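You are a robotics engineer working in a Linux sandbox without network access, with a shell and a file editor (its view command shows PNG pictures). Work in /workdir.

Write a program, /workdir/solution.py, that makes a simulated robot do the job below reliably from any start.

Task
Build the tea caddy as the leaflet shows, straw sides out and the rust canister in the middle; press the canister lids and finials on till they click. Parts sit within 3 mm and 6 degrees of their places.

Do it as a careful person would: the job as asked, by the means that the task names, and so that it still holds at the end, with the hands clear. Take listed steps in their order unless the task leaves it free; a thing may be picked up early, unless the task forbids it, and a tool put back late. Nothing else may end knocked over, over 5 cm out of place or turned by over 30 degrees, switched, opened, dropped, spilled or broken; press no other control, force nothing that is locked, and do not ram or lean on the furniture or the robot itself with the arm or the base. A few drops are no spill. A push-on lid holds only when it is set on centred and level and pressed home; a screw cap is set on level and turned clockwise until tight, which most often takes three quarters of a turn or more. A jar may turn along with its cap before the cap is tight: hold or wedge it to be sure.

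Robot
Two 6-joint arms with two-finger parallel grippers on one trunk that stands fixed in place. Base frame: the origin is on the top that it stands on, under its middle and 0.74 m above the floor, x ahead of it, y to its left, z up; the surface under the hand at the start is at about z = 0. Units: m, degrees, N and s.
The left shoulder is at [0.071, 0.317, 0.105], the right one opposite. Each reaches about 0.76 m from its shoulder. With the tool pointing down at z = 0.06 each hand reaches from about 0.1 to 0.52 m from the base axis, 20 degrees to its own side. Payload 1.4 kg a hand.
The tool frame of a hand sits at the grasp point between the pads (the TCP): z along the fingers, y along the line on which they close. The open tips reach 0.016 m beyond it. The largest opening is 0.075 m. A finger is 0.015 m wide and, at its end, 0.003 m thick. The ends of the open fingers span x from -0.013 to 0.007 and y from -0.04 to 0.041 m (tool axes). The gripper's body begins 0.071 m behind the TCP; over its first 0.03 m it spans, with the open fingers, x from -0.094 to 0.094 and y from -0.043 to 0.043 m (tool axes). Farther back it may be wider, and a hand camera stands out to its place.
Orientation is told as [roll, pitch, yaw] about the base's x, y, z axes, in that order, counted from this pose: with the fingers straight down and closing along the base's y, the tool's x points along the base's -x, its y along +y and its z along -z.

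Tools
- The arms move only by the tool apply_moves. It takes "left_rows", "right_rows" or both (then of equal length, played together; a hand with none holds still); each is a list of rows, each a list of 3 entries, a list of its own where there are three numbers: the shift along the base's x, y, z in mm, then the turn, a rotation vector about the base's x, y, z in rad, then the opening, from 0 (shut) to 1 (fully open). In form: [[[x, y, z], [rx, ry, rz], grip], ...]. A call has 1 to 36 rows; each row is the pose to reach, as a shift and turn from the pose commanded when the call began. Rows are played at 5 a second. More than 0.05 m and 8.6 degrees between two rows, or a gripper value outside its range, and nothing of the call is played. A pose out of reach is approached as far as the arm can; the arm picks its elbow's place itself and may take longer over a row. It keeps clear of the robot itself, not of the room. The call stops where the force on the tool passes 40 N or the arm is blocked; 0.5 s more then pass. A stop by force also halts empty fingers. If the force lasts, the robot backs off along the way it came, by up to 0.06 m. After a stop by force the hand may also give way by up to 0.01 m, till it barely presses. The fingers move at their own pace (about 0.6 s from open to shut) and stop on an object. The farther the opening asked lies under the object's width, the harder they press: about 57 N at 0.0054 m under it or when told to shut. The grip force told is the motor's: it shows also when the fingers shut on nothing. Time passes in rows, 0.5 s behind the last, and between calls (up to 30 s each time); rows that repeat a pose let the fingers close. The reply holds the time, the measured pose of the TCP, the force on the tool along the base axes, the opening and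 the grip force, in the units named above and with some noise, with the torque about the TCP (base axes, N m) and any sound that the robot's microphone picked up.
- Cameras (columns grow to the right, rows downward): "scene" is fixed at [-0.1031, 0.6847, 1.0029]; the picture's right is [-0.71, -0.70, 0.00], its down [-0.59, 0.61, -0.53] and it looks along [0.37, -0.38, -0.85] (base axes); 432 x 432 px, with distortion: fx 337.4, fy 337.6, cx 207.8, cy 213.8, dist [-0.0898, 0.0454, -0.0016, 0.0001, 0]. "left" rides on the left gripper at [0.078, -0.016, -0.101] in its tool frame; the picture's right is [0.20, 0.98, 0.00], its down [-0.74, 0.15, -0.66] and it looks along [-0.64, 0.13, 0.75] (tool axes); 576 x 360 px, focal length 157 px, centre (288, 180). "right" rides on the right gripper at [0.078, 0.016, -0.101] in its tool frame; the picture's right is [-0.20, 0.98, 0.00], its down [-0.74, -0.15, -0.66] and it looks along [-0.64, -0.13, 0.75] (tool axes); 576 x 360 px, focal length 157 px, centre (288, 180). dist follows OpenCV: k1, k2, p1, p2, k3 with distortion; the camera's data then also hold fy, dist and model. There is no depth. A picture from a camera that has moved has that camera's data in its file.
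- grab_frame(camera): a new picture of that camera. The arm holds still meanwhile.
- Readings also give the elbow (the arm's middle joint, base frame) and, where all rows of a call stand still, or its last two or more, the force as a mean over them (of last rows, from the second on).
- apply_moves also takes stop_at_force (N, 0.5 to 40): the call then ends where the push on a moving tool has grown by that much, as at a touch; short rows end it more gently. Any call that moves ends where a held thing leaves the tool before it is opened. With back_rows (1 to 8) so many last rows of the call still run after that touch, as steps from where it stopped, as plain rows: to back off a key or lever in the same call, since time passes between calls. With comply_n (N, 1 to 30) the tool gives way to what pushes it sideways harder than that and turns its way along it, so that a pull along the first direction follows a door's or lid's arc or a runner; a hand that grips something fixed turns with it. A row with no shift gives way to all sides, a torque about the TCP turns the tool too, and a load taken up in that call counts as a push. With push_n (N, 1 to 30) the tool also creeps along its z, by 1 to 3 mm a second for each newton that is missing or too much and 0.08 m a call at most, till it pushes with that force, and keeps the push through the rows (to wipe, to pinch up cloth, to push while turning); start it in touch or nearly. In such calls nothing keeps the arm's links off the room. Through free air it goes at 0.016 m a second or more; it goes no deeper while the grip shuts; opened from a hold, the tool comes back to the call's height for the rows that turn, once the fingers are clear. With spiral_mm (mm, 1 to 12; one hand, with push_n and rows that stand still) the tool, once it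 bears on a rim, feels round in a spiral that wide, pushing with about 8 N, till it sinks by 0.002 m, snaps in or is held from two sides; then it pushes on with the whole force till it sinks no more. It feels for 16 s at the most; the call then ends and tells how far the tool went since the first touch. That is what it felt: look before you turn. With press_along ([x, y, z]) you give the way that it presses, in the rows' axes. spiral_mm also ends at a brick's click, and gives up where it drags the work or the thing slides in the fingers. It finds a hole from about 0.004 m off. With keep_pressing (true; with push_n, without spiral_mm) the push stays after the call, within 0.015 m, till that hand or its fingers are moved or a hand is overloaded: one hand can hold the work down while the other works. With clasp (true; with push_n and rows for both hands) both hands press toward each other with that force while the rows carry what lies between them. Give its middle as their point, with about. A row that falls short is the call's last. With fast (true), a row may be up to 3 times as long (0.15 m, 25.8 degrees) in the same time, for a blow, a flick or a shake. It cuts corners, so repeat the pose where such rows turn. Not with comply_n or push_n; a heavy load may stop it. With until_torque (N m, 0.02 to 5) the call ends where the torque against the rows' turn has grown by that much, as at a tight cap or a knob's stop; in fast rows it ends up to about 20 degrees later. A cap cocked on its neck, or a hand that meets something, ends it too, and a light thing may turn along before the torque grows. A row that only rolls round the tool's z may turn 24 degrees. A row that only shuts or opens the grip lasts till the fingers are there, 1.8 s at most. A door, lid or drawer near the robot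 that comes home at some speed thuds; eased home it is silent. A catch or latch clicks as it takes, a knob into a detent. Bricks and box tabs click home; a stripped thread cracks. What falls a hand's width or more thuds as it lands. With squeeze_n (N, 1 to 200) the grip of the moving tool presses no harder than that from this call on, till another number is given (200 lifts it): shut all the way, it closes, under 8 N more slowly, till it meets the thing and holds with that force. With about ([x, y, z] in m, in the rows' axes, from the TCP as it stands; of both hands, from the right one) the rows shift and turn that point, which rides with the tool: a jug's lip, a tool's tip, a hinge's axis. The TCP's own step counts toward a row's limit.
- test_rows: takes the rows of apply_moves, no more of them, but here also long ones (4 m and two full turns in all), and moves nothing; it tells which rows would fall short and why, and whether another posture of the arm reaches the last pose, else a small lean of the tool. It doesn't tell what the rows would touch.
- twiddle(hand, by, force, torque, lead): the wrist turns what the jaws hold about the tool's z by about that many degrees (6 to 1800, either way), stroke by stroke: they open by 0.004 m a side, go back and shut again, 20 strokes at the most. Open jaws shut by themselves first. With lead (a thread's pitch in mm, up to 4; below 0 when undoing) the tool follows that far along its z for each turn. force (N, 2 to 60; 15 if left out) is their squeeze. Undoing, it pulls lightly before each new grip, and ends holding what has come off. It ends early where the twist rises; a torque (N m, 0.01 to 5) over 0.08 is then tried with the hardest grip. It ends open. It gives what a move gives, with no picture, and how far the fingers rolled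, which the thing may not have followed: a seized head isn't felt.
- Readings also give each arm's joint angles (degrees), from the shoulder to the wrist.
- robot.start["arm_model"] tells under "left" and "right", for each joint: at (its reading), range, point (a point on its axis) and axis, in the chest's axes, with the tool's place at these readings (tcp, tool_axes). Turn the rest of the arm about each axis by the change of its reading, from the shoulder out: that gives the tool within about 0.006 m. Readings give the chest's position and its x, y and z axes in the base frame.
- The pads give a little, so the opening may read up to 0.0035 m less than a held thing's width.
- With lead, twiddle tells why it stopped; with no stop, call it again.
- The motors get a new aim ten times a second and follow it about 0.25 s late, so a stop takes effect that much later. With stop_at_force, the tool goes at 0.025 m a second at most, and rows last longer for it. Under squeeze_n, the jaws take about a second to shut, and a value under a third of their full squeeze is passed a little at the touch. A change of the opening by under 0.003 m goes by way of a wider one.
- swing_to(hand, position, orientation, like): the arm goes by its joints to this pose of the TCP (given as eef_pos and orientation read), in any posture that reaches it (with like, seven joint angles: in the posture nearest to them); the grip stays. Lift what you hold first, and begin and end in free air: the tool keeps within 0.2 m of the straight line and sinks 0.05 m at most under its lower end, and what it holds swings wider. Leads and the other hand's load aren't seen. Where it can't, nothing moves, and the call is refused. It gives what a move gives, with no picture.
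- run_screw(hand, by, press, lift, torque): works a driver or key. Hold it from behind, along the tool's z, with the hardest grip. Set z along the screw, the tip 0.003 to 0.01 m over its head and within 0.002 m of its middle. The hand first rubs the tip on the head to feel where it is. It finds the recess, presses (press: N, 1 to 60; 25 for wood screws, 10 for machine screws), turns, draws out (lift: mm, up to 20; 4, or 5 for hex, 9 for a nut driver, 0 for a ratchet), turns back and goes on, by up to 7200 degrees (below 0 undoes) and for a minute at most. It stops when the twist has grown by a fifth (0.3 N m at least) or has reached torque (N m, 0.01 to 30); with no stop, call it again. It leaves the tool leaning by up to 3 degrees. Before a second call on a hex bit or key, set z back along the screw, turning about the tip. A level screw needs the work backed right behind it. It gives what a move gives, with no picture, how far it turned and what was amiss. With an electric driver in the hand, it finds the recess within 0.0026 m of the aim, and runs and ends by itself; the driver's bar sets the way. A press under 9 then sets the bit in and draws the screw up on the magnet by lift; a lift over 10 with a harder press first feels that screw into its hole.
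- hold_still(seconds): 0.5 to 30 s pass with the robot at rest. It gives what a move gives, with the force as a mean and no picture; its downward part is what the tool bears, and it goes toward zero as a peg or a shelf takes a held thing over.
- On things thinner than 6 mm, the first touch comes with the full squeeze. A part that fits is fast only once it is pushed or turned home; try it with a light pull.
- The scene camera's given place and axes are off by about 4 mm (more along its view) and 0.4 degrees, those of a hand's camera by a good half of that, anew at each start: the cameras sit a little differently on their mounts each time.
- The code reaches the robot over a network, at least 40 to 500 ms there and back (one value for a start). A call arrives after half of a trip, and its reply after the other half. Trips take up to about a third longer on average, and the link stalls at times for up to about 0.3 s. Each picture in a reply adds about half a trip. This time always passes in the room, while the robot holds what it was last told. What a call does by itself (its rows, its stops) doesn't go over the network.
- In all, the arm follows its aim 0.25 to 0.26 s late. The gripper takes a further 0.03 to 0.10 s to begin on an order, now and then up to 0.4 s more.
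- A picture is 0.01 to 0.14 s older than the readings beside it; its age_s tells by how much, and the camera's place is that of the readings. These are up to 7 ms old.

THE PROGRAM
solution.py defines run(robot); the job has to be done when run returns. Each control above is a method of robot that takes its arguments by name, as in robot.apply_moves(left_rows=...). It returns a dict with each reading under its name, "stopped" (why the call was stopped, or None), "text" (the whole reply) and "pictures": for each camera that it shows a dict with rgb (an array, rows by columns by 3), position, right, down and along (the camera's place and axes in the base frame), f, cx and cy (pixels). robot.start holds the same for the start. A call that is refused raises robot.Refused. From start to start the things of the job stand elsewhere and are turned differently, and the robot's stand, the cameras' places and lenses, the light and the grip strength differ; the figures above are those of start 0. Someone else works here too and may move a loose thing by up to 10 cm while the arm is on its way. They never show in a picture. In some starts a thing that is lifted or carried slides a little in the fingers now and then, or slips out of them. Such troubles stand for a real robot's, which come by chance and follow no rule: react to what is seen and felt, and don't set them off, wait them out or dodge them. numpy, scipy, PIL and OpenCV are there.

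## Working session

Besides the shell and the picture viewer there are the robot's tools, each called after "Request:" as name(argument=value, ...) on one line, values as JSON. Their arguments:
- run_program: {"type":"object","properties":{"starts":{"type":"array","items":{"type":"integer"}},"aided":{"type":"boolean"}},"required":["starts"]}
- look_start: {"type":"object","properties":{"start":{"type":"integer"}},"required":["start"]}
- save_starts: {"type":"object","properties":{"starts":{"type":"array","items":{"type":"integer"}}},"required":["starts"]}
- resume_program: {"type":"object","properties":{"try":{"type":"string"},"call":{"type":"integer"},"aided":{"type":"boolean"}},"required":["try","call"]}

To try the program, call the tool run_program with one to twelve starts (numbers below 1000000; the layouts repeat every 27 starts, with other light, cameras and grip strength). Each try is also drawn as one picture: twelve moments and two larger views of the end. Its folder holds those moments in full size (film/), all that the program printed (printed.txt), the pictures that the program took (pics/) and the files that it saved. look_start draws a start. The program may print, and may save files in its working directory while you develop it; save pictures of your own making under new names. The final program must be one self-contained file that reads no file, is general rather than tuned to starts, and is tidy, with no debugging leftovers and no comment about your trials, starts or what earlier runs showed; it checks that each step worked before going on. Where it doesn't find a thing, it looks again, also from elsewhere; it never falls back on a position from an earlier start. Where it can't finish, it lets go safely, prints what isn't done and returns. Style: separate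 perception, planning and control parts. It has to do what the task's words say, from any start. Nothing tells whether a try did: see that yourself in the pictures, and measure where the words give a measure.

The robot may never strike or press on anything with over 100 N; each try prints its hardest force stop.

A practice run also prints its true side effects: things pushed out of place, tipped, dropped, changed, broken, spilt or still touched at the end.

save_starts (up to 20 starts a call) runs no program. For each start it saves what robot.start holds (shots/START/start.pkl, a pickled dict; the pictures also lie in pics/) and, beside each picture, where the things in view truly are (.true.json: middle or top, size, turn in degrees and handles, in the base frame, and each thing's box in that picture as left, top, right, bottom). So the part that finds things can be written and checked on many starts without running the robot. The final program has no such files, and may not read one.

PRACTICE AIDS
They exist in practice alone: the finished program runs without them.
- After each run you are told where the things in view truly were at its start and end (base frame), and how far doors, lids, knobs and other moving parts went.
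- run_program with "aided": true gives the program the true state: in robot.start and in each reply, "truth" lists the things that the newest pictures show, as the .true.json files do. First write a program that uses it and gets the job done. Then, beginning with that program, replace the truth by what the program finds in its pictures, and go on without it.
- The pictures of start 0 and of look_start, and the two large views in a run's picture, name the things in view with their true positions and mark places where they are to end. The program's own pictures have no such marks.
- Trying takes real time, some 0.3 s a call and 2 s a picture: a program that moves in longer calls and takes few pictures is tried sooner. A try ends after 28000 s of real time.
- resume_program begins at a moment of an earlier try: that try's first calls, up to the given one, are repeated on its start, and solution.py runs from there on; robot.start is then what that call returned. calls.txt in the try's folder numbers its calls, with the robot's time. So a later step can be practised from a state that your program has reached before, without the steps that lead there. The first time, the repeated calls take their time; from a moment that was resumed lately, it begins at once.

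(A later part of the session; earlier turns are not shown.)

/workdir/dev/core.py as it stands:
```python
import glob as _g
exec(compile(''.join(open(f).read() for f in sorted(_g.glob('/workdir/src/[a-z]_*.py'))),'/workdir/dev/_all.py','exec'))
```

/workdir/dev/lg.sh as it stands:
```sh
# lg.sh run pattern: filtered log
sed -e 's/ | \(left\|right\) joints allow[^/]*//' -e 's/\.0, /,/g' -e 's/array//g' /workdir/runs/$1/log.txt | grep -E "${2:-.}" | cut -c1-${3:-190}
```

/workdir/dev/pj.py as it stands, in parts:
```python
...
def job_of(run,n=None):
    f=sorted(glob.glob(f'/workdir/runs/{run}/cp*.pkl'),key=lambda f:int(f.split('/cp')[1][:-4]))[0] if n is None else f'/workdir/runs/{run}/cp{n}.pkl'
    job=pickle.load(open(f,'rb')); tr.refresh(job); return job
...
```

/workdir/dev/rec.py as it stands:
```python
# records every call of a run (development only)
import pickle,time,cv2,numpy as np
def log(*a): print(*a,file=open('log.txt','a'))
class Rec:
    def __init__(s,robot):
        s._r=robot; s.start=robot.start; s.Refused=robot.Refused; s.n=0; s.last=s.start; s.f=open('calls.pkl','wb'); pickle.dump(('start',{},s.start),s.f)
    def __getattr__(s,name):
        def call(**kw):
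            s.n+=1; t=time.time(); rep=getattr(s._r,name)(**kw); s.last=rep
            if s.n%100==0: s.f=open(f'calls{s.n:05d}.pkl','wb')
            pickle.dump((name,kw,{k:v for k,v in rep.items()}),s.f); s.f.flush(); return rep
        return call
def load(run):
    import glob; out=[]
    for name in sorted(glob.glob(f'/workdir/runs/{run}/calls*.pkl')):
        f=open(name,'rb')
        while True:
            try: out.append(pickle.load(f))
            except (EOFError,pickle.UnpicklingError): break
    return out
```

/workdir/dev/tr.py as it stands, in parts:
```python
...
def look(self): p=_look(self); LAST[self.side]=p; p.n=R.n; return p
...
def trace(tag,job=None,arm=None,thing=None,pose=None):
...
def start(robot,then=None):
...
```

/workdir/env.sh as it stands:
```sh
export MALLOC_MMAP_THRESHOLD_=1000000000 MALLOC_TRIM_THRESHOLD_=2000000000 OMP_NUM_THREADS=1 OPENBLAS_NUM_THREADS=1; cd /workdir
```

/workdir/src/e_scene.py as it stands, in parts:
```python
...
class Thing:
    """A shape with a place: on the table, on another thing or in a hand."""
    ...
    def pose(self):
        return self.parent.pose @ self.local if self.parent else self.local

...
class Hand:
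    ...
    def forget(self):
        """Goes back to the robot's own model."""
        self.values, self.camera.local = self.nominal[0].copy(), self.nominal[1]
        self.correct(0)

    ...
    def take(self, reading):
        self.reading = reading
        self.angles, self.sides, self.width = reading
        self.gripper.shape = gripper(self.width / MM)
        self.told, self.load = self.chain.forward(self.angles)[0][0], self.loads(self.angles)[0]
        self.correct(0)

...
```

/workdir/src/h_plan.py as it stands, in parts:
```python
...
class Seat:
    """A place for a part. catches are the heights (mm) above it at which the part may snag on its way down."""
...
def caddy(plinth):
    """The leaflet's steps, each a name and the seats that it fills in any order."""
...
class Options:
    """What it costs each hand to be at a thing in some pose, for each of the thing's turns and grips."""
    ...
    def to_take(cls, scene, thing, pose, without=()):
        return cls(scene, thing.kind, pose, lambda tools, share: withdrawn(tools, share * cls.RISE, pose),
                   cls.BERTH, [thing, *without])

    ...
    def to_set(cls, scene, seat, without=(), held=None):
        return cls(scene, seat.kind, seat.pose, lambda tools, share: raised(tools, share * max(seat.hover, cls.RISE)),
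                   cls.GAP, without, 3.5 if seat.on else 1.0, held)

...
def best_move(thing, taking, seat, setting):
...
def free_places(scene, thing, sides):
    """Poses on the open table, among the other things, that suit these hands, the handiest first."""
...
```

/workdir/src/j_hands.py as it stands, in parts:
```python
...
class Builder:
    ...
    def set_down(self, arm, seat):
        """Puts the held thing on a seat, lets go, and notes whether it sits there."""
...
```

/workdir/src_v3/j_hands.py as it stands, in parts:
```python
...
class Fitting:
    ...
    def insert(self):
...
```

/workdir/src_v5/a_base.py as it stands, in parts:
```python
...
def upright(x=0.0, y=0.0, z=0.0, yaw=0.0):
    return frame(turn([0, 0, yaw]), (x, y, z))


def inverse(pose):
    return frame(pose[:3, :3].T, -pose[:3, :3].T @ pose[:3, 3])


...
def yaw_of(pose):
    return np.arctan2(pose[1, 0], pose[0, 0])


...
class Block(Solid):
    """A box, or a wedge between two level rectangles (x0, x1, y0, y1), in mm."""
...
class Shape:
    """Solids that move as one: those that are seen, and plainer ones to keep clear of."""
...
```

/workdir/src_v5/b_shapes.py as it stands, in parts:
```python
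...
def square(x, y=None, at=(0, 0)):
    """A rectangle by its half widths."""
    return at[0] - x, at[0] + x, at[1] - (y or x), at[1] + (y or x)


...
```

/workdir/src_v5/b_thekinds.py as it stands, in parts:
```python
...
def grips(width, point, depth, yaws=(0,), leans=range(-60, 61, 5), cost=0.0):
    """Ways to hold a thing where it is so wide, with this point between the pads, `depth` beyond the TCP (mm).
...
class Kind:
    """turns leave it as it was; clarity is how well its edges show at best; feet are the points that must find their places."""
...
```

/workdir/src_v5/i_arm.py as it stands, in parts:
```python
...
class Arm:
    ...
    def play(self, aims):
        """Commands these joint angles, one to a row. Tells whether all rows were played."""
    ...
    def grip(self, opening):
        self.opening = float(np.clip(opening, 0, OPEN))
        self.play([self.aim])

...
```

View /workdir/v/a.png

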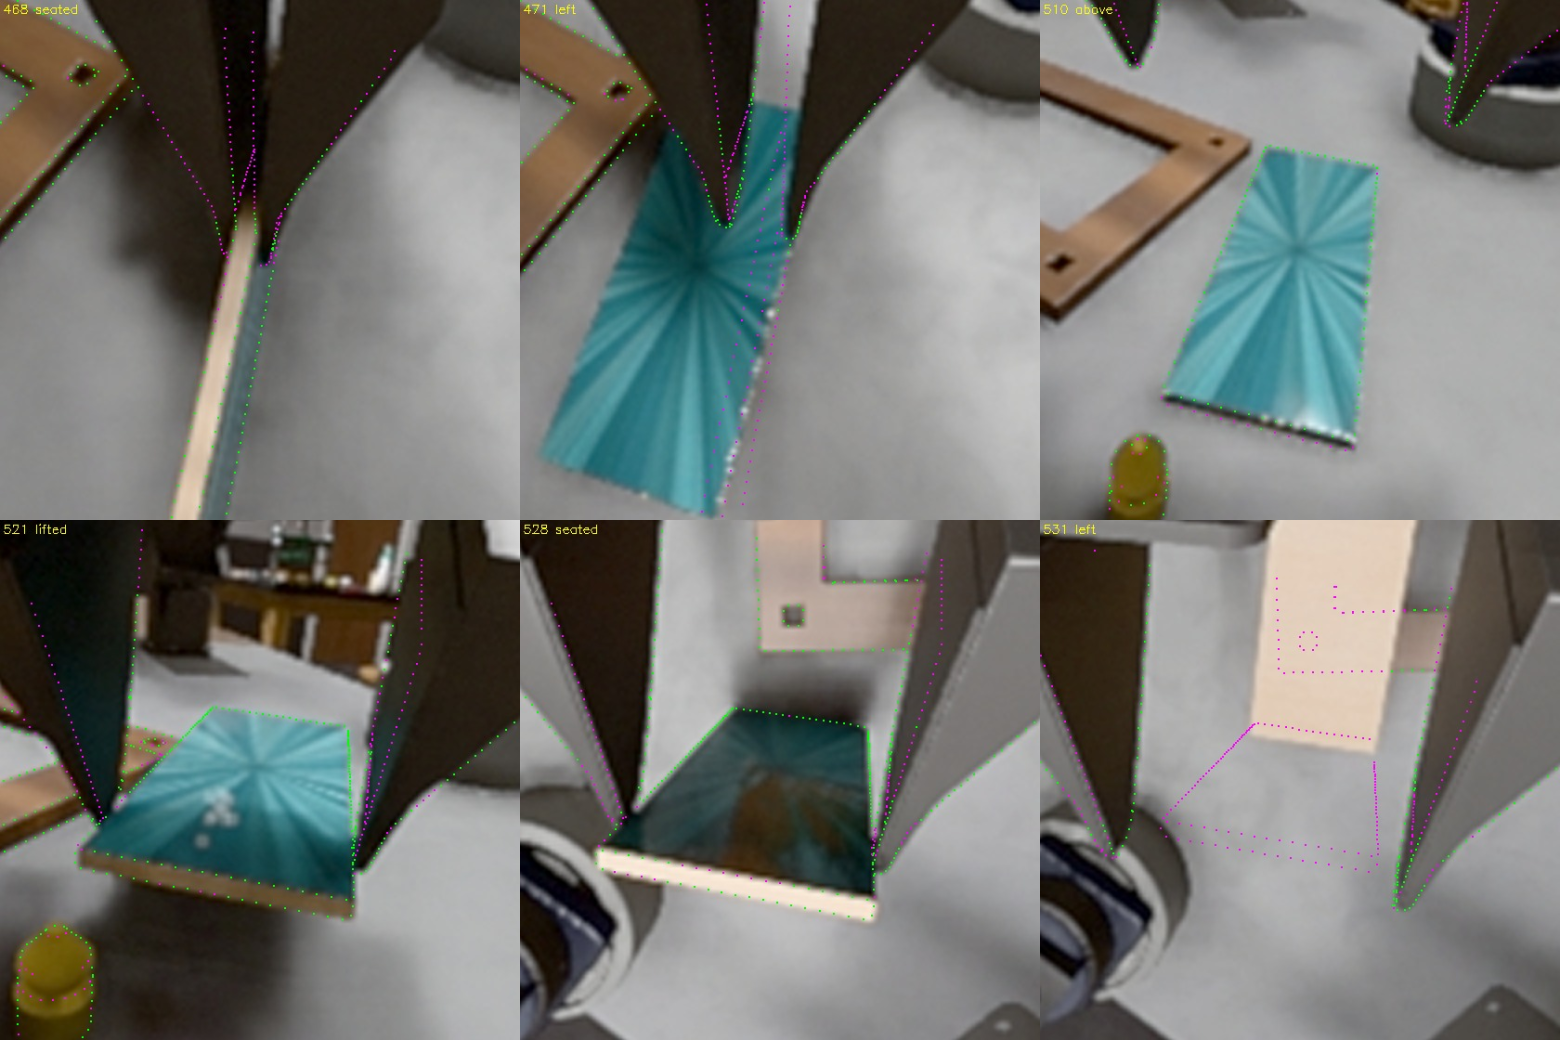

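```bash
cd /workdir; . env.sh; ls dev shots | head -80 | tr '\n' ' '; cat dev/pj.py; cat src/g_room.py src/c_kin.py; ls shots/15 shots/15/pics; head -c 1200 shots/15/pics/*scene.true.json
```

```text
dev: G.pkl __pycache__ ba.py ba2.py calls.py cl.py collect2.py core.py crops.py cs.py d1.py d2.py dv.py ed.py ex.py fa.py fa2.py fb.py fc.py fd.py fg.py fric1.py fric2.py geo.py jt.py kin.py ko.py ko2.py ko3.py ko4.py ks.py lf.py lg.sh ov.py pj.py pl.py pshapes.py pv.py rec.py rp.py st.py sv.py t1.py t10.py t2.py t20.py t21.py t22.py t3.py t4.py t5.py t6.py t7.py t8.py t9.py tr.py tx.py views.py vw.py why.py  shots: 0 1 10 11 12 13 14 15 16 17 18 19 2 20 21 22 23 # planning-only check from a run's first checkpoint: pj.py run...
from dv import *
import tr,glob,core
core.trace=lambda *a:None
def job_of(run,n=None):
    f=sorted(glob.glob(f'/workdir/runs/{run}/cp*.pkl'),key=lambda f:int(f.split('/cp')[1][:-4]))[0] if n is None else f'/workdir/runs/{run}/cp{n}.pkl'
    job=pickle.load(open(f,'rb')); tr.refresh(job); return job
if __name__=='__main__':
  for run in sys.argv[1:]:
    job=job_of(run); sc=job.scene; out=[]; t0=time.time(); used=set(); sp1=spreads(1,1,1,1)
    for h in sc.hands.values(): h.take((PARKED[0],np.zeros(6),OPEN))
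    for name,seats in job.steps:
        seats=list(seats); o=[]
        while seats:
            things=[t for t in sc.things if t.kind in [x.kind for x in seats] and t not in used]
            m=plan(sc,things,seats,0,job.draws)
            if m is None or len(o)>12:
                o.append('FAIL[%s|%s]'%tuple(','.join('%.0f'%min(v.min() for v in O.costs.values()) for O in L) for L in ([Options.to_take(sc,t,t.pose) for t in things],[Options.to_set(sc,x) for x in seats])))
                x=seats.pop(); t=[t for t in things if t.kind is x.kind][0]; x.part=sc.put(t,x.pose,sp1); used.add(t); continue
            l1=np.degrees(np.arccos(-(m.thing.pose@m.grip)[2,2].clip(-1,1)))
            o.append(f"{m.side[0]}{l1:.0f}{'' if m.seat.on else '~' if m.thing in things else '!'}{'d'*bool(m.width==.033)}{'_'*bool(abs(m.seat.pose[2,2])<.5)}:{m.cost:.0f}")
            h=sc.hands[m.side]; tool=off_the_table(m.thing.pose@m.grip); arm=job.arms[m.side]
            room=Room(sc,h,m.width+.014); goal=h.angles_for(withdrawn(tool,Options.RISE,m.thing.pose))[0][0]; hi=room.lofted(goal,.125)
            if room.way_to(hi) is None: o.append('NOWAY1')
            h.take((hi,np.zeros(6),OPEN))
            if room.way_to(goal) is None: o.append('NOWAY2')
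            h.take((h.angles_for(withdrawn(tool,.026,m.thing.pose))[0][0],np.zeros(6),OPEN))
            sc.put(m.thing,h.pose@inverse(inverse(m.thing.pose)@tool),sp1,h); m.thing.width=m.width; sp=best_spin(sc,m.thing,m.seat)
            if sp is None: o.append('NOSPIN'); sp=np.eye(4)
            room=Room(sc,h,m.width,m.thing); t0_=m.seat.pose@sp@inverse(m.thing.local); goal=h.angles_for(raised(t0_,m.seat.hover))[0][0]; hi=room.lofted(goal,t0_[2,3]-m.seat.pose[2,3]+(.11 if m.seat.on else .06))
            if room.way_to(hi) is None: o.append('NOWAY3')
            h.take((hi,np.zeros(6),OPEN))
            if room.way_to(goal) is None: o.append('NOWAY4')
            sc.put(m.thing,m.seat.pose@sp,sp1,m.seat.base); h.take((h.angles_for(raised(t0_,.04))[0][0],np.zeros(6),OPEN))
            if m.seat.on: seats.remove(m.seat); m.seat.part=m.thing; used.add(m.thing)
        out.append(name[-7:]+' '+' '.join(o))
    print(run,len(sc.things),round(time.time()-t0),'|'.join(out).replace('|nisters',''),flush=True)
def pictures_of(run,job,n=40):
    from rec import load
    sc=job.scene; C=load(run); P=[]; last={}
    for nm,kw,rep in C[:n]:
        if nm=='apply_moves': last['left' if 'left_rows' in kw else 'right']=rep
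        if nm=='grab_frame':
            h=sc.hands[kw['camera']]; sc.follow(h,h.read(last[h.side])); p=Picture(rep['pictures'][h.side],h); sc.locate(p); P.append(p)
    return P


# =============================================================================
# Planning: keeping clear of things on the way
# =============================================================================

def hand_balls(side, width):
    """Balls (x, y, z, radius) in the tool's axes that fill the hand, opened to this width, and its camera."""
    half, balls = width / MM / 2, []
    levels, *columns = np.transpose(FINGER)
    for z in (14.8, 12, 8, 4, 0, -5, -10, -16, -23, -30, -38, -46, -55):
        back, front, thick = (np.interp(z, levels, column) for column in columns)
        radius, count = thick / 2, min(6, 1 + int(np.ceil((front - back - thick) / max(thick, 4))))
        balls += [(x, way * (half + radius), z, radius + max(0, -z / 25))
                  for x in np.linspace(back + radius, front - radius, count) for way in (1, -1)]
    span = max(30, half + 12)
    balls += [(x, y, -78, 22) for x in (-80, -56, -32, -8) for y in np.linspace(-span, span, 4)]
    lens = -1 if side == "left" else 1
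    balls += [(-44, 0, -115, 38), (-44, 0, -160, 42), (87, 18 * lens, -111, 21), (55, 12 * lens, -124, 18), (20, 0, -128, 20)]
    return np.array(balls) * MM


def body_of(hand, angles):
    """An arm in some posture as (pose, shape) pairs, for the other arm to keep clear of."""
    (tool,), (joints,) = hand.poses_at(angles)
    spots = np.vstack([np.linspace(joints[i], joints[i + 1], 4) for i in (1, 2)])
    return [(tool, OTHER_HAND)] + [(upright(*spot), LINK) for spot in spots]


class Room:
    """What one arm has to keep clear of, as things stand now."""
    MARGIN = 0.015

    def __init__(self, scene, hand, width, load=None, without=(), extra=()):
        self.hand, self.balls = hand, hand_balls(hand.side, width)
        self.tips = (self.balls[:, 2] > -0.012).sum()
        if load:
            cargo = load.shape.balls
            self.balls = np.vstack([self.balls, np.c_[apply(load.local, cargo[:, :3]), cargo[:, 3]]])
        self.placed = [(thing.pose, thing.shape) for thing in scene.things if thing is not load and thing not in without]
        self.feet = [other.chain.foot for other in scene.hands.values()]
        self.placed += [(np.eye(4), MAST), *scene.walls, *extra] + [(upright(*foot), FOOT) for foot in self.feet]

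    def clearance(self, angles):
        """The least distance of the arm from anything, for each set of joint angles; far is told as 0.03."""
        tools, joints = self.hand.poses_at(angles)
        links = [joints[:, a] + share * (joints[:, b] - joints[:, a])
                 for a, b, shares in ((1, 2, (0.5, 0.75)), (2, 3, (0, 0.25, 0.5, 0.75, 1)), (3, 4, (1,))) for share in shares]
        points = np.concatenate([self.balls[:, :3] @ tools[:, :3, :3].transpose(0, 2, 1) + tools[:, None, :3, 3],
                                 np.stack(links, 1)], 1).reshape(-1, 3)
        radii = np.tile(np.r_[self.balls[:, 3], np.full(len(links), 0.04)], len(tools))
        leeway = np.tile(0.006 * (np.arange(len(radii) // len(tools)) < self.tips), len(tools))
        least = np.minimum(points[:, 2] - radii + leeway, 0.03)
        for pose, shape in self.placed:
            offsets = points - apply(pose, shape.centre)
            close = np.flatnonzero(np.einsum("ij,ij->i", offsets, offsets) < (shape.radius + radii + 0.03) ** 2)
            local = apply(inverse(pose), points[close])
            for solid in shape.hull if len(close) else ():
                least[close] = np.minimum(least[close], solid.distance(local) - radii[close])
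        return least.reshape(len(tools), -1).min(1)

    def reluctance(self, angles):
        """A cost of postures that the robot may refuse: near the arms' feet, as it reckons, or like one that it has refused."""
        tools, least = self.hand.chain.forward(angles)[0], np.full(len(angles), 0.02)
        for foot in self.feet:
            close = np.linalg.norm(tools[:, :2, 3] - foot, axis=1) < 0.28
            points = self.balls[:, :3] @ tools[close, :3, :3].transpose(0, 2, 1) + tools[close, None, :3, 3] - np.r_[foot, 0]
            for solid in FOOT_GUARD.hull:
                least[close] = np.minimum(least[close], (solid.distance(points) - self.balls[:, 3]).min(1))
        likeness = sum(np.exp(-((angles - other) ** 2).sum(1) / (20 * DEG) ** 2) for other in self.hand.refused)
        return ((0.02 - least) / 0.012) ** 2 + 3 * likeness

    def lofted(self, angles, height):
        """The posture with the tool raised to this height, leant outward and drawn in no more than it has to be."""
        pose = self.hand.poses_at(angles)[0][0]
        if pose[2, 3] >= height:
            return angles
        out = np.r_[unit(pose[:2, 3] - self.hand.chain.foot), 0]
        ways = sorted(itertools.product(range(0, 65, 5), range(0, 200, 20)), key=lambda way: way[0] + way[1] / 2)
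        poses = [nudged(pose, np.r_[-out * inward * MM, np.cross(out, (0, 0, lean * DEG))]) for lean, inward in ways]
        postures, margins = self.hand.angles_for(raised(np.array(poses), height - pose[2, 3]))
        enough = min(2 * DEG, self.hand.chain.slack(angles) - 0.5 * DEG)
        return postures[np.argmax(margins > enough)] if margins.max() > enough else angles

    def shortfall(self, corners):
        """By how much a way through these postures comes too close to things; near its ends less room is asked."""
        path = joined(self.hand, corners, 0.012, 4 * DEG)
        room, places = self.clearance(path), self.hand.poses_at(path)[0][:, :3, 3]
        ends = [np.clip(room[i], worst, 0.004) - 0.001 + 0.2 * np.linalg.norm(places - places[i], axis=1)
                for i, worst in ((0, -1), (-1, -0.003))]
        return (np.minimum(self.MARGIN, np.minimum(*ends)) - room).max()

    def way_to(self, goal):
        """The postures to pass through on a clear way from where the arm is, or None."""
        start, best = self.hand.angles, (0.008, None)
        heights = (0, 0.11, 0.15, 0.19, 0.24, 0.3)
        ups, downs = ([self.lofted(end, height) for height in heights] for end in (start, goal))
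        ways = [[start, ups[i], downs[j], goal] for i, j in
                sorted(itertools.product(range(6), repeat=2), key=lambda pair: sum(pair) + 2 * abs(pair[0] - pair[1]))]
        ways += [[start, ups[i], ups[j], np.r_[ups[j][0], DRAWN_IN, ups[j][5]], np.r_[downs[j][0], DRAWN_IN, downs[j][5]],
                  downs[j], downs[k], goal] for i, j, k in ((3, 3, 3), (1, 3, 1), (0, 0, 0), (1, 4, 3), (3, 4, 1), (2, 5, 2))]
        tried = set()
        for way in ways:
            way = [b for a, b in zip([None] + way, way) if a is None or size(a - b) > 1e-6]
            if np.array(way).tobytes() not in tried:
                tried.add(np.array(way).tobytes())
                best = min(best, (self.shortfall(way), way), key=lambda found: found[0])
                if best[0] <= 0:
                    break
        return best[1]


def viewpoints(room, spot, count, draws):
    """Clear postures from which the camera has a spot in plain view, each from another side."""
    hand = room.hand
    postures = draws.uniform((-115, -30, 55, 25, 40, -110), (115, 35, 120, 82, 140, 110), (5000, 6)) * DEG
    tools = hand.poses_at(postures)[0]
    eyes = tools[:, :3, :3] @ hand.camera.local[:3, 3] + tools[:, :3, 3]
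    aside = np.arccos((unit(spot - eyes) * (tools[:, :3, :3] @ unit(np.array([-0.2, 0, 1])))).sum(1))
    costs = np.linalg.norm(spot - eyes, axis=1) + 0.5 * np.maximum(aside - 15 * DEG, 0) + 0.02 * abs(postures - hand.angles).max(1)
    best = [i for i in np.argsort(costs)[:600] if hand.chain.slack(postures[i]) > 3 * DEG]
    best = np.array(best)[room.clearance(postures[best]) > 0.02]
    chosen = []
    for _ in range(count if len(best) else 0):
        chosen.append(best[costs[best].argmin()])
        costs += np.maximum(0.16 - np.linalg.norm(eyes - eyes[chosen[-1]], axis=1), 0) * 1.5
    return postures[chosen]


DRAWN_IN = np.array([-25, 95, 75, 90]) * DEG


def joined(hand, corners, length, angle):
    """Postures along straight lines between joint angles, so close that the tool moves and turns at most so much."""
    path = [corners[0]]
    for start, end in zip(corners, corners[1:]):
        tools = hand.chain.forward(np.linspace(start, end, 9))[0]
        shifts = np.linalg.norm(np.diff(tools[:, :3, 3], axis=0), axis=1)
        turns = Rotation.from_matrix(tools[1:, :3, :3] @ tools[:-1, :3, :3].transpose(0, 2, 1)).magnitude()
        count = int(np.ceil(8 * max(shifts.max() / length, turns.max() / angle, 0.01)))
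        path += list(np.linspace(start, end, count + 1)[1:])


def straight(start, end, length, angle=3 * DEG):
    """Poses along a straight line, without its start."""
    step = gap(start, end)
    count = int(np.ceil(max(size(step[:3]) / length, size(step[3:]) / angle, 0.01)))
    return np.array([nudged(start, step * (i + 1) / count) for i in range(count)])


# =============================================================================
# Kinematics
# =============================================================================

JOINTS = [0, 1, 3, 4, 5, 6]


class Chain:
    """One arm's joints, from the robot's own model. All methods take stacks of poses or joint angles."""

    def __init__(self, start, side):
        model, chest = start["arm_model"][side], np.array(start["chest position"])
        self.rest = np.radians(model["at"])[JOINTS]
        self.low, self.high = np.radians(model["range"])[JOINTS].T
        self.points = np.array(model["point"])[JOINTS] + chest
        self.axes = unit(np.array(model["axis"])[JOINTS])
        self.tool = frame(Rotation.from_matrix(np.transpose(model["tool_axes"])).as_matrix(), model["tcp"] + chest)
        p, a = self.points, self.axes
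        self.foot = p[0, :2]
        self.wrist = apply(inverse(self.tool), p[5] + a[5] * ((p[4] - p[5]) @ a[5]))
        self.links = [size(p[2] - p[1]), size(p[3] - p[2]), size(apply(self.tool, self.wrist) - p[3])]
        self.shoulder = size(p[1, :2] - self.foot), p[1, 2]
        self.zero = self._bends(self.tool[None])[0][0]
        probes = self.forward(self.rest + 0.02 * np.eye(6))[0]
        self.sense = np.sign(np.diag(wrap(self._bends(probes)[0] - self.zero)))

    def forward(self, angles):
        """The tool's poses, and the points and axes of the joints."""
        angles = np.atleast_2d(angles)
        pose = np.tile(np.eye(4), (len(angles), 1, 1))
        points, axes = [], []
        for point, axis, angle in zip(self.points, self.axes, (angles - self.rest).T):
            points.append(pose[:, :3, :3] @ point + pose[:, :3, 3])
            axes.append(pose[:, :3, :3] @ axis)
            k = np.zeros((4, 4))
            k[:3, :3], k[:3, 3] = skew(axis), np.cross(point, axis)
            pose = pose @ (np.eye(4) + np.sin(angle)[:, None, None] * k + (1 - np.cos(angle))[:, None, None] * (k @ k))
        return pose @ self.tool, np.stack(points, 1), np.stack(axes, 1)

    def _bends(self, poses):
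        """The joints' geometric angles, and how far the arm is from fully stretched."""
        x, z = poses[:, :3, 0], poses[:, :3, 2]
        wrist = poses[:, :3, :3] @ self.wrist + poses[:, :3, 3]
        offset = wrist[:, :2] - self.foot
        swing = np.arctan2(offset[:, 1], offset[:, 0])
        out = np.c_[np.cos(swing), np.sin(swing), np.zeros(len(poses))]
        across = np.cross((0, 0, 1), out)
        pitch = np.arctan2((z * out).sum(1), -z[:, 2])
        sway = np.arcsin(np.clip((z * across).sum(1), -1, 1))
        hinge = unit(np.cross(across, z))
        roll = np.arctan2((np.cross(hinge, x) * z).sum(1), (hinge * x).sum(1))
        upper, fore, last = self.links
        r = np.linalg.norm(offset, axis=1) - last * np.sin(pitch) - self.shoulder[0]
        h = wrist[:, 2] + last * np.cos(pitch) - self.shoulder[1]
        cosine = (r * r + h * h - upper ** 2 - fore ** 2) / (2 * upper * fore)
        elbow = np.arccos(np.clip(cosine, -1, 1))
        lift = np.arctan2(h, r) + np.arctan2(fore * np.sin(elbow), upper + fore * np.cos(elbow))
        stretch = np.where(cosine < 1, np.maximum(elbow - 0.3, (elbow - 0.3) / 5), -cosine)
        return np.c_[swing, lift, elbow, pitch - lift + elbow, sway, roll], stretch

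    def solve(self, poses):
        """The joint angles for these poses, and their least distance from a joint's end."""
        bends, stretch = self._bends(np.reshape(poses, (-1, 4, 4)))
        middle = (self.low + self.high) / 2
        angles = middle + wrap(self.rest + self.sense * (bends - self.zero) - middle)
        return angles, np.minimum(self.slack(angles), stretch)

    def slack(self, angles):
        return np.minimum(angles - self.low, self.high - angles).min(-1)
shots/15:
pics
start.pkl

shots/15/pics:
000_left.json
000_left.png
000_left.true.json
000_right.json
000_right.png
000_right.true.json
000_scene.json
000_scene.png
000_scene.true.json
{"time_s": 0.0, "things": [{"name": "caddy plinth", "centre": [0.222, 0.221, 0.048], "size": [0.2, 0.14, 0.096], "yaw": -111.0, "tilt": 0, "foot_top_z": [0.0, 0.096], "box": [154, 191, 207, 264]}, {"name": "teal tea canister", "centre": [0.138, 0.507, 0.021], "size": [0.041, 0.041, 0.042], "yaw": -179.0, "tilt": 0, "foot_top_z": [0.0, 0.043], "box": [120, 171, 126, 187]}, {"name": "rust tea canister", "centre": [0.434, 0.348, 0.021], "size": [0.041, 0.041, 0.042], "yaw": 27.0, "tilt": 0, "foot_top_z": [0.0, 0.043], "box": [210, 168, 222, 184]}, {"name": "golden tea canister", "centre": [0.442, 0.683, 0.021], "size": [0.041, 0.041, 0.042], "yaw": 8.0, "tilt": 0, "foot_top_z": [0.0, 0.043], "box": [167, 112, 178, 126]}, {"name": "grooved post", "centre": [0.257, 0.558, 0.03], "size": [0.024, 0.024, 0.06], "yaw": 147.0, "tilt": 0, "foot_top_z": [0.0, 0.06], "box": [138, 147, 148, 164]}, {"name": "grooved post", "centre": [0.512, 0.452, 0.03], "size": [0.024, 0.024, 0.06], "yaw": -71.0, "tilt": 0, "foot_top_z": [0.0, 0.06], "box": [215, 138, 224, 156]}, {"name": "grooved post", "centre": [0.528, 0.548, 0.03], "size":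 [0.024, 0.024, 0.06], "yaw": -51.0, "tilt": 0, "foot_top_z": [0.0, 0.
```

```bash
cd /workdir; . env.sh; cat > dev/t11.py <<'EOF'
from pj import *
import json
for run in ['024_start46','024_start42','024_start43','024_start44','023_start38','023_start39','023_start40','023_start41','022_start64']:
    job=job_of(run); n=int(run.split('start')[1])%27
    T=[t for t in json.load(open(f'/workdir/shots/{n}/pics/000_scene.true.json'))['things'] if 'straw' in t['name']]
    print(run,[round(yaw_of(t.pose)/DEG) for t in job.scene.things if t.kind in PANELS.values()],[t['yaw'] for t in T], [np.round(t.pose[:2,3],3).tolist() for t in job.scene.things if t.kind in PANELS.values()][0],T[0]['centre'],[(np.round(p[:2,3],2).tolist(),round(yaw_of(p)/DEG)) for p,_ in job.scene.walls])
EOF
cd dev; python t11.py
```

```text
024_start46 [-106, -106, -106, -106] [-106.0, -106.0, -106.0, -106.0] [0.292, 0.435] [0.289, 0.434, 0.035] [([0.77, 0.19], 0), ([0.28, 0.82], 90)]
024_start42 [-94, -94, -94, -94] [-95.0, -95.0, -95.0, -95.0] [0.235, 0.448] [0.254, 0.441, 0.035] [([0.75, 0.27], 0), ([0.26, 0.83], 90)]
024_start43 [-74, -74, -74, -74] [-74.0, -74.0, -74.0, -74.0] [0.235, 0.376] [0.233, 0.375, 0.035] [([0.77, 0.25], 0), ([0.28, 0.83], 90)]
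024_start44 [-93, -93, -93, -93] [-94.0, -94.0, -94.0, -94.0] [0.256, 0.426] [0.254, 0.428, 0.035] [([0.75, 0.14], 1), ([0.26, 0.83], 91)]
023_start38 [-126, -126, -126, -126] [-127.0, -127.0, -127.0, -127.0] [0.231, 0.549] [0.251, 0.547, 0.035] [([0.76, 0.28], 1), ([0.25, 0.83], 91)]
023_start39 [-95, -95, -95, -95] [-94.0, -94.0, -94.0, -94.0] [0.304, 0.467] [0.3, 0.47, 0.035] [([0.77, 0.22], 1), ([0.27, 0.81], 91)]
023_start40 [-90, -90, -90, -90] [-90.0, -90.0, -90.0, -90.0] [0.282, 0.452] [0.287, 0.451, 0.035] [([0.76, 0.23], 0), ([0.27, 0.82], 90)]
023_start41 [-90, -90, -90, -90] [-90.0, -90.0, -90.0, -90.0] [0.277, 0.455] [0.263, 0.455, 0.035] [([0.78, 0.22], -1), ([0.3, 0.82], 89)]
022_start64 [-93, -93, -93, -93] [-93.0, -93.0] [0.164, 0.479] [0.25, 0.473, 0.035] [([0.74, 0.17], 2), ([0.23, 0.81], 92)]
```

```bash
cd /workdir; . env.sh; cat > dev/t12.py <<'EOF'
# direct panel moves in all layouts
from pj import *
import json,copy
def layout(n,job):
    T=json.load(open(f'/workdir/shots/{n}/pics/000_scene.true.json'))['things']; sc=job.scene; sc.things=[]
    P=lambda t,z=0: upright(*t['centre'][:2],z,t['yaw']*DEG)
    pl=sc.put(job.plinth,P(T[0]),ON_TABLE); job.steps=caddy(pl)
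    pan=[t for t in T if 'straw' in t['name']]; a=pan[0]
    k=0 if 'short' in a['name'] else 2
    rack=P(a)@inverse(SLOTS[k][1]); rack[2,3]=0
    r=sc.put(Thing(RACKS),rack,ON_TABLE)
    ps=[sc.put(Thing(kind),rack@pose,IN_RACK,r) for kind,pose in SLOTS]
    for name,seats in job.steps[:5]:
        for s in seats: s.part=sc.put(Thing(s.kind),s.pose,ON_TABLE,s.base); s.done=True
    sc.walls=[(upright(.76,0,0,0),WALL),(upright(0,.82,0,np.pi/2),WALL)]
    return ps,job.steps[5][1]
if __name__=='__main__':
  job=job_of('024_start46'); sc=job.scene
  for h in sc.hands.values(): h.forget(); h.refused=[]
  if len(sys.argv)>1:
    for half,k in PANELS.items():
        holds=grips(5,(0,0,50),7,(0,180))
        for x in eval(sys.argv[1])[half]:
            holds+=grips(5,(x,0,50),7,(0,180),cost=1)+grips(5,(-x,0,50),7,(0,180),cost=1)
        k.grips,k.widths,k.costs=(np.array([h[i] for h in holds]) for i in range(3))
  for n in range(27):
    ps,seats=layout(n,job); o=[]
    for kind in PANELS.values():
        A=[p for p in ps if p.kind is kind]; S=[s for s in seats if s.kind is kind]
        tk=[Options.to_take(sc,p,p.pose) for p in A]; st=[Options.to_set(sc,s) for s in S]
        M=[[best_move(p,t,s,u) for s,u in zip(S,st)] for p,t in zip(A,tk)]
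        b=min([(M[0][0],M[1][1]),(M[0][1],M[1][0])],key=lambda m:min(m[0].cost,99)+min(m[1].cost,99))
        f=lambda m:'%5.1f(%2.0f,%3.0f)'%(m.cost,np.degrees(np.arccos(-m.grip[2,2].clip(-1,1))),m.grip[0,3]*1000)
        w=max(max(M[0][0].cost,M[1][1].cost),max(M[0][1].cost,M[1][0].cost))
        o.append(kind.name[:5]+' '+' '.join(f(m) for m in b)+' worst %5.1f'%w)
    print('%2d'%n,' | '.join(o),flush=True)
EOF
cd dev; python t12.py > /tmp/a.txt & cd /workdir/dev; python t12.py '{41:[15],71:[20,40]}' > /tmp/b.txt; wait; cat /tmp/a.txt; echo; cat /tmp/b.txt
```

```text
 0 short   1.8( 0,  0)   2.9( 5, -1) worst   2.9 | long    0.3( 5,  1)   0.6( 5, -1) worst   0.7
 1 short   1.7( 0,  0)   9.5(10,  1) worst   inf | long    1.3(10, -1)   0.3( 5,  1) worst   1.4
 2 short   1.9( 0,  0)   1.9( 0,  0) worst   1.9 | long    0.4( 0,  0)   1.7( 5, -1) worst   1.7
 3 short   1.7( 0,  0)   inf(60, -6) worst   inf | long    0.6( 5,  1)   0.5( 0,  0) worst   0.6
 4 short   1.9( 5,  1)   2.1( 5, -1) worst   2.1 | long    0.5( 0,  0)   0.9( 5,  1) worst   0.9
 5 short   1.8( 0,  0)   7.3(10, -1) worst   7.3 | long    0.0( 0,  0)   inf(60, -6) worst   inf
 6 short   1.6( 0,  0)   inf(60, -6) worst   inf | long    0.7( 0,  0)   0.4( 5,  1) worst   1.3
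 7 short   1.8( 5,  1)   inf(60, -6) worst   inf | long    0.8( 5,  1)   1.2(10,  1) worst   1.5
 8 short   1.8( 0,  0)   1.8( 0,  0) worst   1.9 | long    0.5( 5,  1)   0.5( 0,  0) worst   0.5
 9 short   1.6( 0,  0)   inf(60, -6) worst   inf | long    0.3( 0,  0)   0.6( 5, -1) worst   0.6
10 short   1.7( 5,  1)   inf(60, -6) worst   inf | long    1.5( 5,  1)   0.4( 0,  0) worst   1.5
11 short   1.6( 0,  0)   inf(60, -6) worst   inf | long    0.4( 5,  1)   0.4( 0,  0) worst   0.4
12 short   2.8( 5,  1)   2.1( 5, -1) worst   2.8 | long    0.2( 0,  0)   1.4( 0,  0) worst   2.0
13 short   1.6( 0,  0)   2.8( 0,  0) worst   3.7 | long    0.6( 0,  0)   0.5( 5,  1) worst   0.6
14 short   1.6( 0,  0)   3.3( 0,  0) worst   4.6 | long    0.2( 0,  0)   0.5( 0,  0) worst   0.9
15 short   1.6( 0,  0)   3.9( 5,  1) worst   5.4 | long    0.3( 0,  0)   2.4( 0,  0) worst   2.5
16 short   2.1( 5,  1)   2.0( 0,  0) worst   2.1 | long    0.2( 0,  0)   0.3( 0,  0) worst   0.3
17 short   2.0( 5,  1)   3.0( 5, -1) worst   3.0 | long    0.1( 0,  0)   0.5( 0,  0) worst   0.5
18 short   2.2(10,  1)   inf(60, -6) worst   inf | long    2.5( 5,  0)   0.7(10,  1) worst   3.3
19 short   5.8(20,  2)   2.0( 0,  0) worst   5.8 | long    0.2( 5,  1)   4.0( 0,  0) worst   inf
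20 short   1.7( 0,  0)   4.3( 5,  1) worst   6.7 | long    1.1( 5,  1)   0.4( 0,  0) worst   1.1
21 short   1.7( 0,  0)   3.4( 0,  0) worst   4.1 | long    0.6( 5,  1)   0.9( 5,  1) worst   0.9
22 short   5.6(15,  2)   1.9( 0,  0) worst   5.7 | long    0.2( 5,  1)   2.9( 0,  0) worst   5.1
23 short   2.4(10,  1)   2.6( 5,  1) worst   3.0 | long    0.1( 0,  0)   0.7( 5, -1) worst   1.1
24 short   1.6( 0,  0)   inf(60, -6) worst   inf | long    0.7( 5, -1)   0.4( 5,  1) worst   0.7
25 short   1.8( 0,  0)   4.2( 5,  1) worst   6.3 | long    0.1( 0,  0)   0.5( 0,  0) worst   1.2
26 short   1.6( 0,  0)   4.4( 5,  1) worst   9.3 | long    0.3( 0,  0)   1.5( 0,  0) worst   1.5

 0 short   1.8( 0,  0)   2.9( 5, -1) worst   2.9 | long    0.3( 5,  1)   0.6( 5, -1) worst   0.7
 1 short   1.7( 0,  0)   9.5(10,  1) worst   inf | long    1.3(10, -1)   0.3( 5,  1) worst   1.4
 2 short   1.9( 0,  0)   1.9( 0,  0) worst   1.9 | long    0.4( 0,  0)   1.7( 5, -1) worst   1.7
 3 short   1.7( 0,  0)   inf(60, -6) worst   inf | long    0.6( 5,  1)   0.5( 0,  0) worst   0.6
 4 short   1.9( 5,  1)   2.1( 5, -1) worst   2.1 | long    0.5( 0,  0)   0.9( 5,  1) worst   0.9
 5 short   1.8( 0,  0)   7.0(10, 14) worst   7.0 | long    0.0( 0,  0)   inf(60, -6) worst   inf
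 6 short   1.6( 0,  0)   inf(60, -6) worst   inf | long    0.7( 0,  0)   0.4( 5,  1) worst   1.3
 7 short   1.8( 5,  1)   inf(60, -6) worst   inf | long    0.8( 5,  1)   1.2(10,  1) worst   1.5
 8 short   1.8( 0,  0)   1.8( 0,  0) worst   1.9 | long    0.5( 5,  1)   0.5( 0,  0) worst   0.5
 9 short   1.6( 0,  0)   inf(60, -6) worst   inf | long    0.3( 0,  0)   0.6( 5, -1) worst   0.6
10 short   1.7( 5,  1)   inf(60, -6) worst   inf | long    1.5( 5,  1)   0.4( 0,  0) worst   1.5
11 short   1.6( 0,  0)   inf(60, -6) worst   inf | long    0.4( 5,  1)   0.4( 0,  0) worst   0.4
12 short   2.8( 5,  1)   2.1( 5, -1) worst   2.8 | long    0.2( 0,  0)   1.4( 0,  0) worst   2.0
13 short   1.6( 0,  0)   2.8( 0,  0) worst   3.7 | long    0.6( 0,  0)   0.5( 5,  1) worst   0.6
14 short   1.6( 0,  0)   3.3( 0,  0) worst   4.6 | long    0.2( 0,  0)   0.5( 0,  0) worst   0.9
15 short   1.6( 0,  0)   3.9( 5,  1) worst   5.4 | long    0.3( 0,  0)   2.4( 0,  0) worst   3.1
16 short   2.1( 5,  1)   2.0( 0,  0) worst   2.1 | long    0.2( 0,  0)   0.3( 0,  0) worst   0.3
17 short   2.0( 5,  1)   3.0( 5, -1) worst   3.0 | long    0.1( 0,  0)   0.5( 0,  0) worst   0.5
18 short   2.2(10,  1)   inf(60, -6) worst   inf | long    4.6( 5, 21)   0.7(10,  1) worst   5.5
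19 short   5.8(20,  2)   2.0( 0,  0) worst   5.8 | long    0.2( 5,  1)   4.6(10, 39) worst   6.3
20 short   1.7( 0,  0)   4.3( 5,  1) worst   6.7 | long    1.1( 5,  1)   0.4( 0,  0) worst   1.1
21 short   1.7( 0,  0)   3.4( 0,  0) worst   4.1 | long    0.6( 5,  1)   0.9( 5,  1) worst   0.9
22 short   5.5(15,-13)   1.9( 0,  0) worst   5.5 | long    0.2( 5,  1)   2.9( 0,  0) worst   4.6
23 short   2.4(10,  1)   2.6( 5,  1) worst   3.0 | long    0.1( 0,  0)   0.7( 5, -1) worst   1.1
24 short   1.6( 0,  0)   inf(60, -6) worst   inf | long    0.7( 5, -1)   0.4( 5,  1) worst   0.7
25 short   1.8( 0,  0)   4.2( 5,  1) worst   6.3 | long    0.1( 0,  0)   0.5( 0,  0) worst   1.2
26 short   1.6( 0,  0)   4.4( 5,  1) worst   9.3 | long    0.3( 0,  0)   1.5( 0,  0) worst   1.5
```

```bash
cd /workdir; . env.sh; grep -H "panel.*relay" runs/*/log.txt | sed 's/array//g; s/log.txt//' | cut -c1-150; cat > dev/t13.py <<'EOF'
from t12 import *
job=job_of('024_start46'); sc=job.scene
for h in sc.hands.values(): h.forget(); h.refused=[]
for n in eval(sys.argv[1]):
    ps,seats=layout(n,job); rack=ps[0].parent
    for kind in PANELS.values():
        A=[p for p in ps if p.kind is kind]; S=[s for s in seats if s.kind is kind]
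        for p in A:
          tk=Options.to_take(sc,p,p.pose)
          for s in S:
            st=Options.to_set(sc,s); d=best_move(p,tk,s,st).cost
            if d<5: continue
            o=[]; keep=sc.things; sc.things=[t for t in keep if t not in ps]
            for y in (-60,-20,20,60):
                b=[]
                for x in ((-15,0,15) if kind is PANELS[41] else (-25,0,25)):
                  for yaw in (0,np.pi):
                    pose=rack.pose@upright(x*MM,y*MM,5*MM,yaw); stop=Seat(kind,pose,[11]); 
                    there=Options.to_take(sc,p,pose,[rack]); b.append(best_move(p,tk,stop,there).cost+best_move(p,there,s,st).cost)
                o.append('%5.1f'%min(b))
            s2=[u for u in S if u is not s][0]; b=[]
            for yaw in (0,np.pi):
                pose=s2.pose@upright(yaw=yaw); there=Options.to_take(sc,p,pose); b.append(best_move(p,tk,s2,there).cost+best_move(p,there,s,st).cost)
            sc.things=keep
            print(n,kind.name,A.index(p),'direct %5.1f'%d,'slots',*o,'twin %5.1f %5.1f'%tuple(b),'rack',np.round(rack.pose[:2,3],2),round(yaw_of(rack.pose)/DEG),flush=True)
EOF
cd dev; python t13.py '[1,3,5,6,7,9]' > /tmp/a.txt & cd /workdir/dev; python t13.py '[10,11,18,19,22,24,26]' > /tmp/b.txt; wait; cat /tmp/a.txt /tmp/b.txt
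```

```text
runs/017_start7/:move ('left', 'short panel', ([400.0, 475.0,   5.0]), 'to', ([260.0, 420.0,   0.0]), 'relay', 'cost 5.7 lean 0')
runs/022_start64/:move ('left', 'short panel', ([204.0, 477.0,   5.0]), 'to', ([260.0, 160.0,   0.0]), 'relay', 'cost 4.7 lean 0')
runs/022_start72/:move ('left', 'short panel', ([450.0, 475.0,   5.0]), 'to', ([320.0, 400.0,   0.0]), 'relay', 'cost 5.8 lean 10')
runs/023_start38/:move ('left', 'short panel', ([263.0, 525.0,   4.0]), 'to', ([220.0, 440.0,   0.0]), 'relay', 'cost 4.9 lean 0')
runs/024_start46/:move ('left', 'long panel', ([408.0, 402.0,   5.0]), 'to', ([140.0,  80.0,   0.0]), 'relay', 'cost 5.0 lean 15')
runs/024_start46/:move ('left', 'long panel', ([189.0,  50.0,   2.0]), 'to', ([155.0, -66.0,  71.0]), 'relay', 'cost 19.6 lean 90')
runs/024_start46/:move ('left', 'long panel', ([125.0, -15.0,  71.0]), 'to', ([160.0,  40.0,   0.0]), 'relay', 'cost 9.2 lean 135')
1 short panel 0 direct   inf slots   4.7   3.7   3.0   2.6 twin  33.5  32.2 rack [0.3 0.5] -89
1 short panel 1 direct   9.5 slots   4.3   3.8   3.0   2.7 twin  33.5  32.2 rack [0.3 0.5] -89
3 short panel 0 direct   inf slots   4.4   3.4   2.8   2.6 twin   inf   inf rack [0.3 0.5] -87
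3 short panel 1 direct   inf slots   4.1   3.6   2.8   2.6 twin   inf  35.5 rack [0.3 0.5] -87
5 short panel 0 direct   7.2 slots   7.3   7.3   7.3   7.3 twin  33.0  33.0 rack [0.3 0.4] -117
5 short panel 1 direct   7.3 slots   7.3   7.3   7.3   7.4 twin  33.0  33.0 rack [0.3 0.4] -117
5 long panel 0 direct   inf slots   inf   inf   6.9   3.5 twin   inf   inf rack [0.3 0.4] -117
5 long panel 1 direct   inf slots   7.5   7.5   7.1   3.7 twin   inf   inf rack [0.3 0.4] -117
6 short panel 0 direct   inf slots   inf   inf   inf   5.8 twin   inf   inf rack [0.4 0.5] -107
6 short panel 1 direct   inf slots   inf   inf   inf   6.4 twin   inf   inf rack [0.4 0.5] -107
7 short panel 0 direct   inf slots   inf   7.7   4.6   3.9 twin   inf   inf rack [0.4 0.5] -102
7 short panel 1 direct   inf slots  12.7  12.1   5.2   4.3 twin   inf   inf rack [0.4 0.5] -102
9 short panel 0 direct   inf slots   6.0   4.1   2.9   2.5 twin   inf   inf rack [0.2 0.5] -92
9 short panel 1 direct   inf slots   5.4   4.1   2.9   2.5 twin   inf  50.3 rack [0.2 0.5] -92
10 short panel 0 direct   inf slots  11.4   6.0   4.1   3.0 twin   inf   inf rack [0.2 0.5] -93
10 short panel 1 direct   inf slots   8.3   6.0   4.1   3.0 twin   inf   inf rack [0.2 0.5] -93
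11 short panel 0 direct   inf slots   inf   inf   inf   inf twin   inf   inf rack [0.3 0.5] -127
11 short panel 1 direct   inf slots   inf   inf   inf   inf twin   inf   inf rack [0.3 0.5] -127
18 short panel 0 direct   inf slots   inf   inf   inf   inf twin   inf   inf rack [0.5 0.5] -149
18 short panel 1 direct   inf slots   inf   inf   inf   inf twin   inf   inf rack [0.5 0.5] -149
19 short panel 0 direct   5.8 slots   5.9   5.3   4.7   4.4 twin  33.5  33.5 rack [0.3 0.4] -106
19 short panel 1 direct   5.8 slots   5.9   5.4   4.7   4.4 twin  33.5  33.5 rack [0.3 0.4] -106
19 long panel 0 direct   inf slots   2.1   2.1   1.3   1.1 twin   inf   4.2 rack [0.3 0.4] -106
22 short panel 0 direct   5.6 slots   5.8   5.2   4.6   4.3 twin  33.2  33.3 rack [0.3 0.4] -102
22 short panel 1 direct   5.7 slots   5.8   5.2   4.6   4.3 twin  33.2  33.3 rack [0.3 0.4] -102
22 long panel 0 direct   5.1 slots   1.7   1.6   1.2   0.9 twin   inf   2.6 rack [0.3 0.4] -102
24 short panel 0 direct   inf slots   7.4   4.8   3.8   3.0 twin   inf   inf rack [0.3 0.5] -98
24 short panel 1 direct   inf slots   6.5   5.0   3.8   3.0 twin   inf  49.4 rack [0.3 0.5] -98
26 short panel 0 direct   9.3 slots   3.1   2.6   2.4   2.3 twin   inf  34.2 rack [0.3 0.5] -94
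```

```bash
cd /workdir; . env.sh; cat >> dev/tr.py <<'EOF'

def standing(modes):
    def then(job):
        orig=Arm.open_around; arm=job.arms['left']; sc=job.scene; mode=[None]
        def oa(self,width):
            if mode[0]!='A':
                self.opening=width+2.6*MM; self.play([self.hand.angles+self.droop]*2)
                p=job.look(self); trace('narrow',job,self,cur[0],self.hand.pose)
            orig(self,width)
            p=job.look(self); trace('wide',job,self,cur[0],self.hand.pose)
        Arm.open_around=oa; cur=[None]
        P=sorted([t for t in sc.things if t.kind in PANELS.values()],key=lambda t:-t.shape.radius); todo=list(modes); rng=np.random.default_rng(1)
        for t in P:
            cur[0]=t
            while todo:
                mode[0]=todo.pop(0)
                places=[p for p in itertools.islice(free_places(sc,t,['left']),60)]; rng.shuffle(places); tk=Options.to_take(sc,t,t.pose); tk.costs['right'][:]=np.inf
                ms=[best_move(t,tk,Seat(t.kind,p,[]),Options.to_take(sc,t,p)) for p in places[:8]]; m=min(ms,key=cost_of); trace('move',job,m)
                job.take(m); job.set_down(arm,m.seat); log('RESULT',mode[0],t.kind.name,t.seen,round(t.quality,2))
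                if not t.seen and t.quality<.4: sc.put(t,t.pose,ON_TABLE); t.shape=Shape([Block(PALE,0,6,square(75,62))]); t.kind=Kind('flat',t.shape); break
    return then
EOF
cat > solution.py <<'EOF'
import sys; sys.path.insert(0,'/workdir/dev'); import tr
def run(robot): tr.start(robot, tr.standing('AAAAAABBBBBBBBBBAAAA'))
EOF
ls runs/024_start46/cp*.key | head -30 | tr '\n' ' '
```

```text
runs/024_start46/cp101.key runs/024_start46/cp127.key runs/024_start46/cp154.key runs/024_start46/cp178.key runs/024_start46/cp206.key runs/024_start46/cp231.key runs/024_start46/cp26.key runs/024_start46/cp279.key runs/024_start46/cp308.key runs/024_start46/cp337.key runs/024_start46/cp366.key runs/024_start46/cp394.key runs/024_start46/cp422.key runs/024_start46/cp449.key runs/024_start46/cp471.key runs/024_start46/cp481.key runs/024_start46/cp507.key runs/024_start46/cp52.key runs/024_start46/cp531.key runs/024_start46/cp77.key 
```

Request:
resume_program(try="024_start46", call=26)

```text
start 46: the program ran to its end; ended at 88 s after 6 calls; force stops 0; side effects: none; picture: runs/025_start46/film.png
truly, at the start (base frame, m): caddy plinth middle [0.387, 0.195, 0.048], turned 179.0 degrees; teal tea canister middle [0.278, 0.549, 0.021], turned -62.0 degrees; rust tea canister middle [0.275, 0.674, 0.021], turned -29.0 degrees; golden tea canister middle [0.42, 0.614, 0.021], turned -112.0 degrees; grooved post middle [0.53, 0.301, 0.03], turned -98.0 degrees; grooved post middle [0.511, 0.387, 0.03], turned 24.0 degrees; grooved post middle [0.18, 0.275, 0.03], turned 83.0 degrees; grooved post middle [0.147, 0.466, 0.03], turned -105.0 degrees; short straw panel middle [0.289, 0.434, 0.035], turned -106.0 degrees; short straw panel middle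 [0.327, 0.423, 0.035], turned -106.0 degrees; long straw panel middle [0.366, 0.412, 0.035], turned -106.0 degrees; long straw panel middle [0.404, 0.401, 0.035], turned -106.0 degrees; caddy collar middle [0.261, -0.044, 0.005], turned -52.0 degrees; sunburst lid middle [0.48, -0.075, 0.016], turned 133.0 degrees; canister lid middle [0.332, -0.296, 0.006], turned 61.0 degrees; canister lid middle [0.421, -0.221, 0.006], turned -170.0 degrees
truly, at the end (base frame, m): caddy plinth middle [0.387, 0.195, 0.048], turned 179.0 degrees; teal tea canister middle [0.278, 0.549, 0.021], turned -62.0 degrees; rust tea canister middle [0.275, 0.674, 0.021], turned -29.0 degrees; golden tea canister middle [0.42, 0.614, 0.021], turned -112.0 degrees; grooved post middle [0.53, 0.301, 0.03], turned -98.0 degrees; grooved post middle [0.511, 0.387, 0.03], turned 24.0 degrees; grooved post middle [0.18, 0.275, 0.03], turned 83.0 degrees; grooved post middle [0.147, 0.466, 0.03], turned -105.0 degrees; short straw panel middle [0.289, 0.434, 0.035], turned -106.0 degrees; short straw panel middle [0.327, 0.423, 0.035], turned -106.0 degrees; long straw panel middle [0.366, 0.412, 0.035], turned -106.0 degrees; long straw panel middle [0.404, 0.401, 0.035], turned -106.0 degrees; caddy collar middle [0.261, -0.044, 0.005], turned -52.0 degrees; sunburst lid middle [0.48, -0.075, 0.016], turned 133.0 degrees; canister lid middle [0.332, -0.296, 0.006], turned 61.0 degrees; brass finial middle [0.54, 0.128, 0.012], turned 85.0 degrees
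undone ['canisters', 'canisters', 'canisters', 'canister lids', 'posts', 'panels', 'collar', 'finials', 'sunburst lid']
```

```bash
cd /workdir; . env.sh; bash dev/lg.sh 025_start46 | head -30
```

```text
resuming /workdir/runs/017_start7/cp26.key
move ('left', 'long panel', ([439,466,  5.0]), 'to', ([160,560,  0.0]), 'relay', 'cost 0.4 lean 10')
30 shifted? rack False
30 shifted? rack False
30 bare 0.578 best 0.12
GAVE UP the rack is not where it was
undone ['canisters', 'canisters', 'canisters', 'canister lids', 'posts', 'panels', 'collar', 'finials', 'sunburst lid']
```

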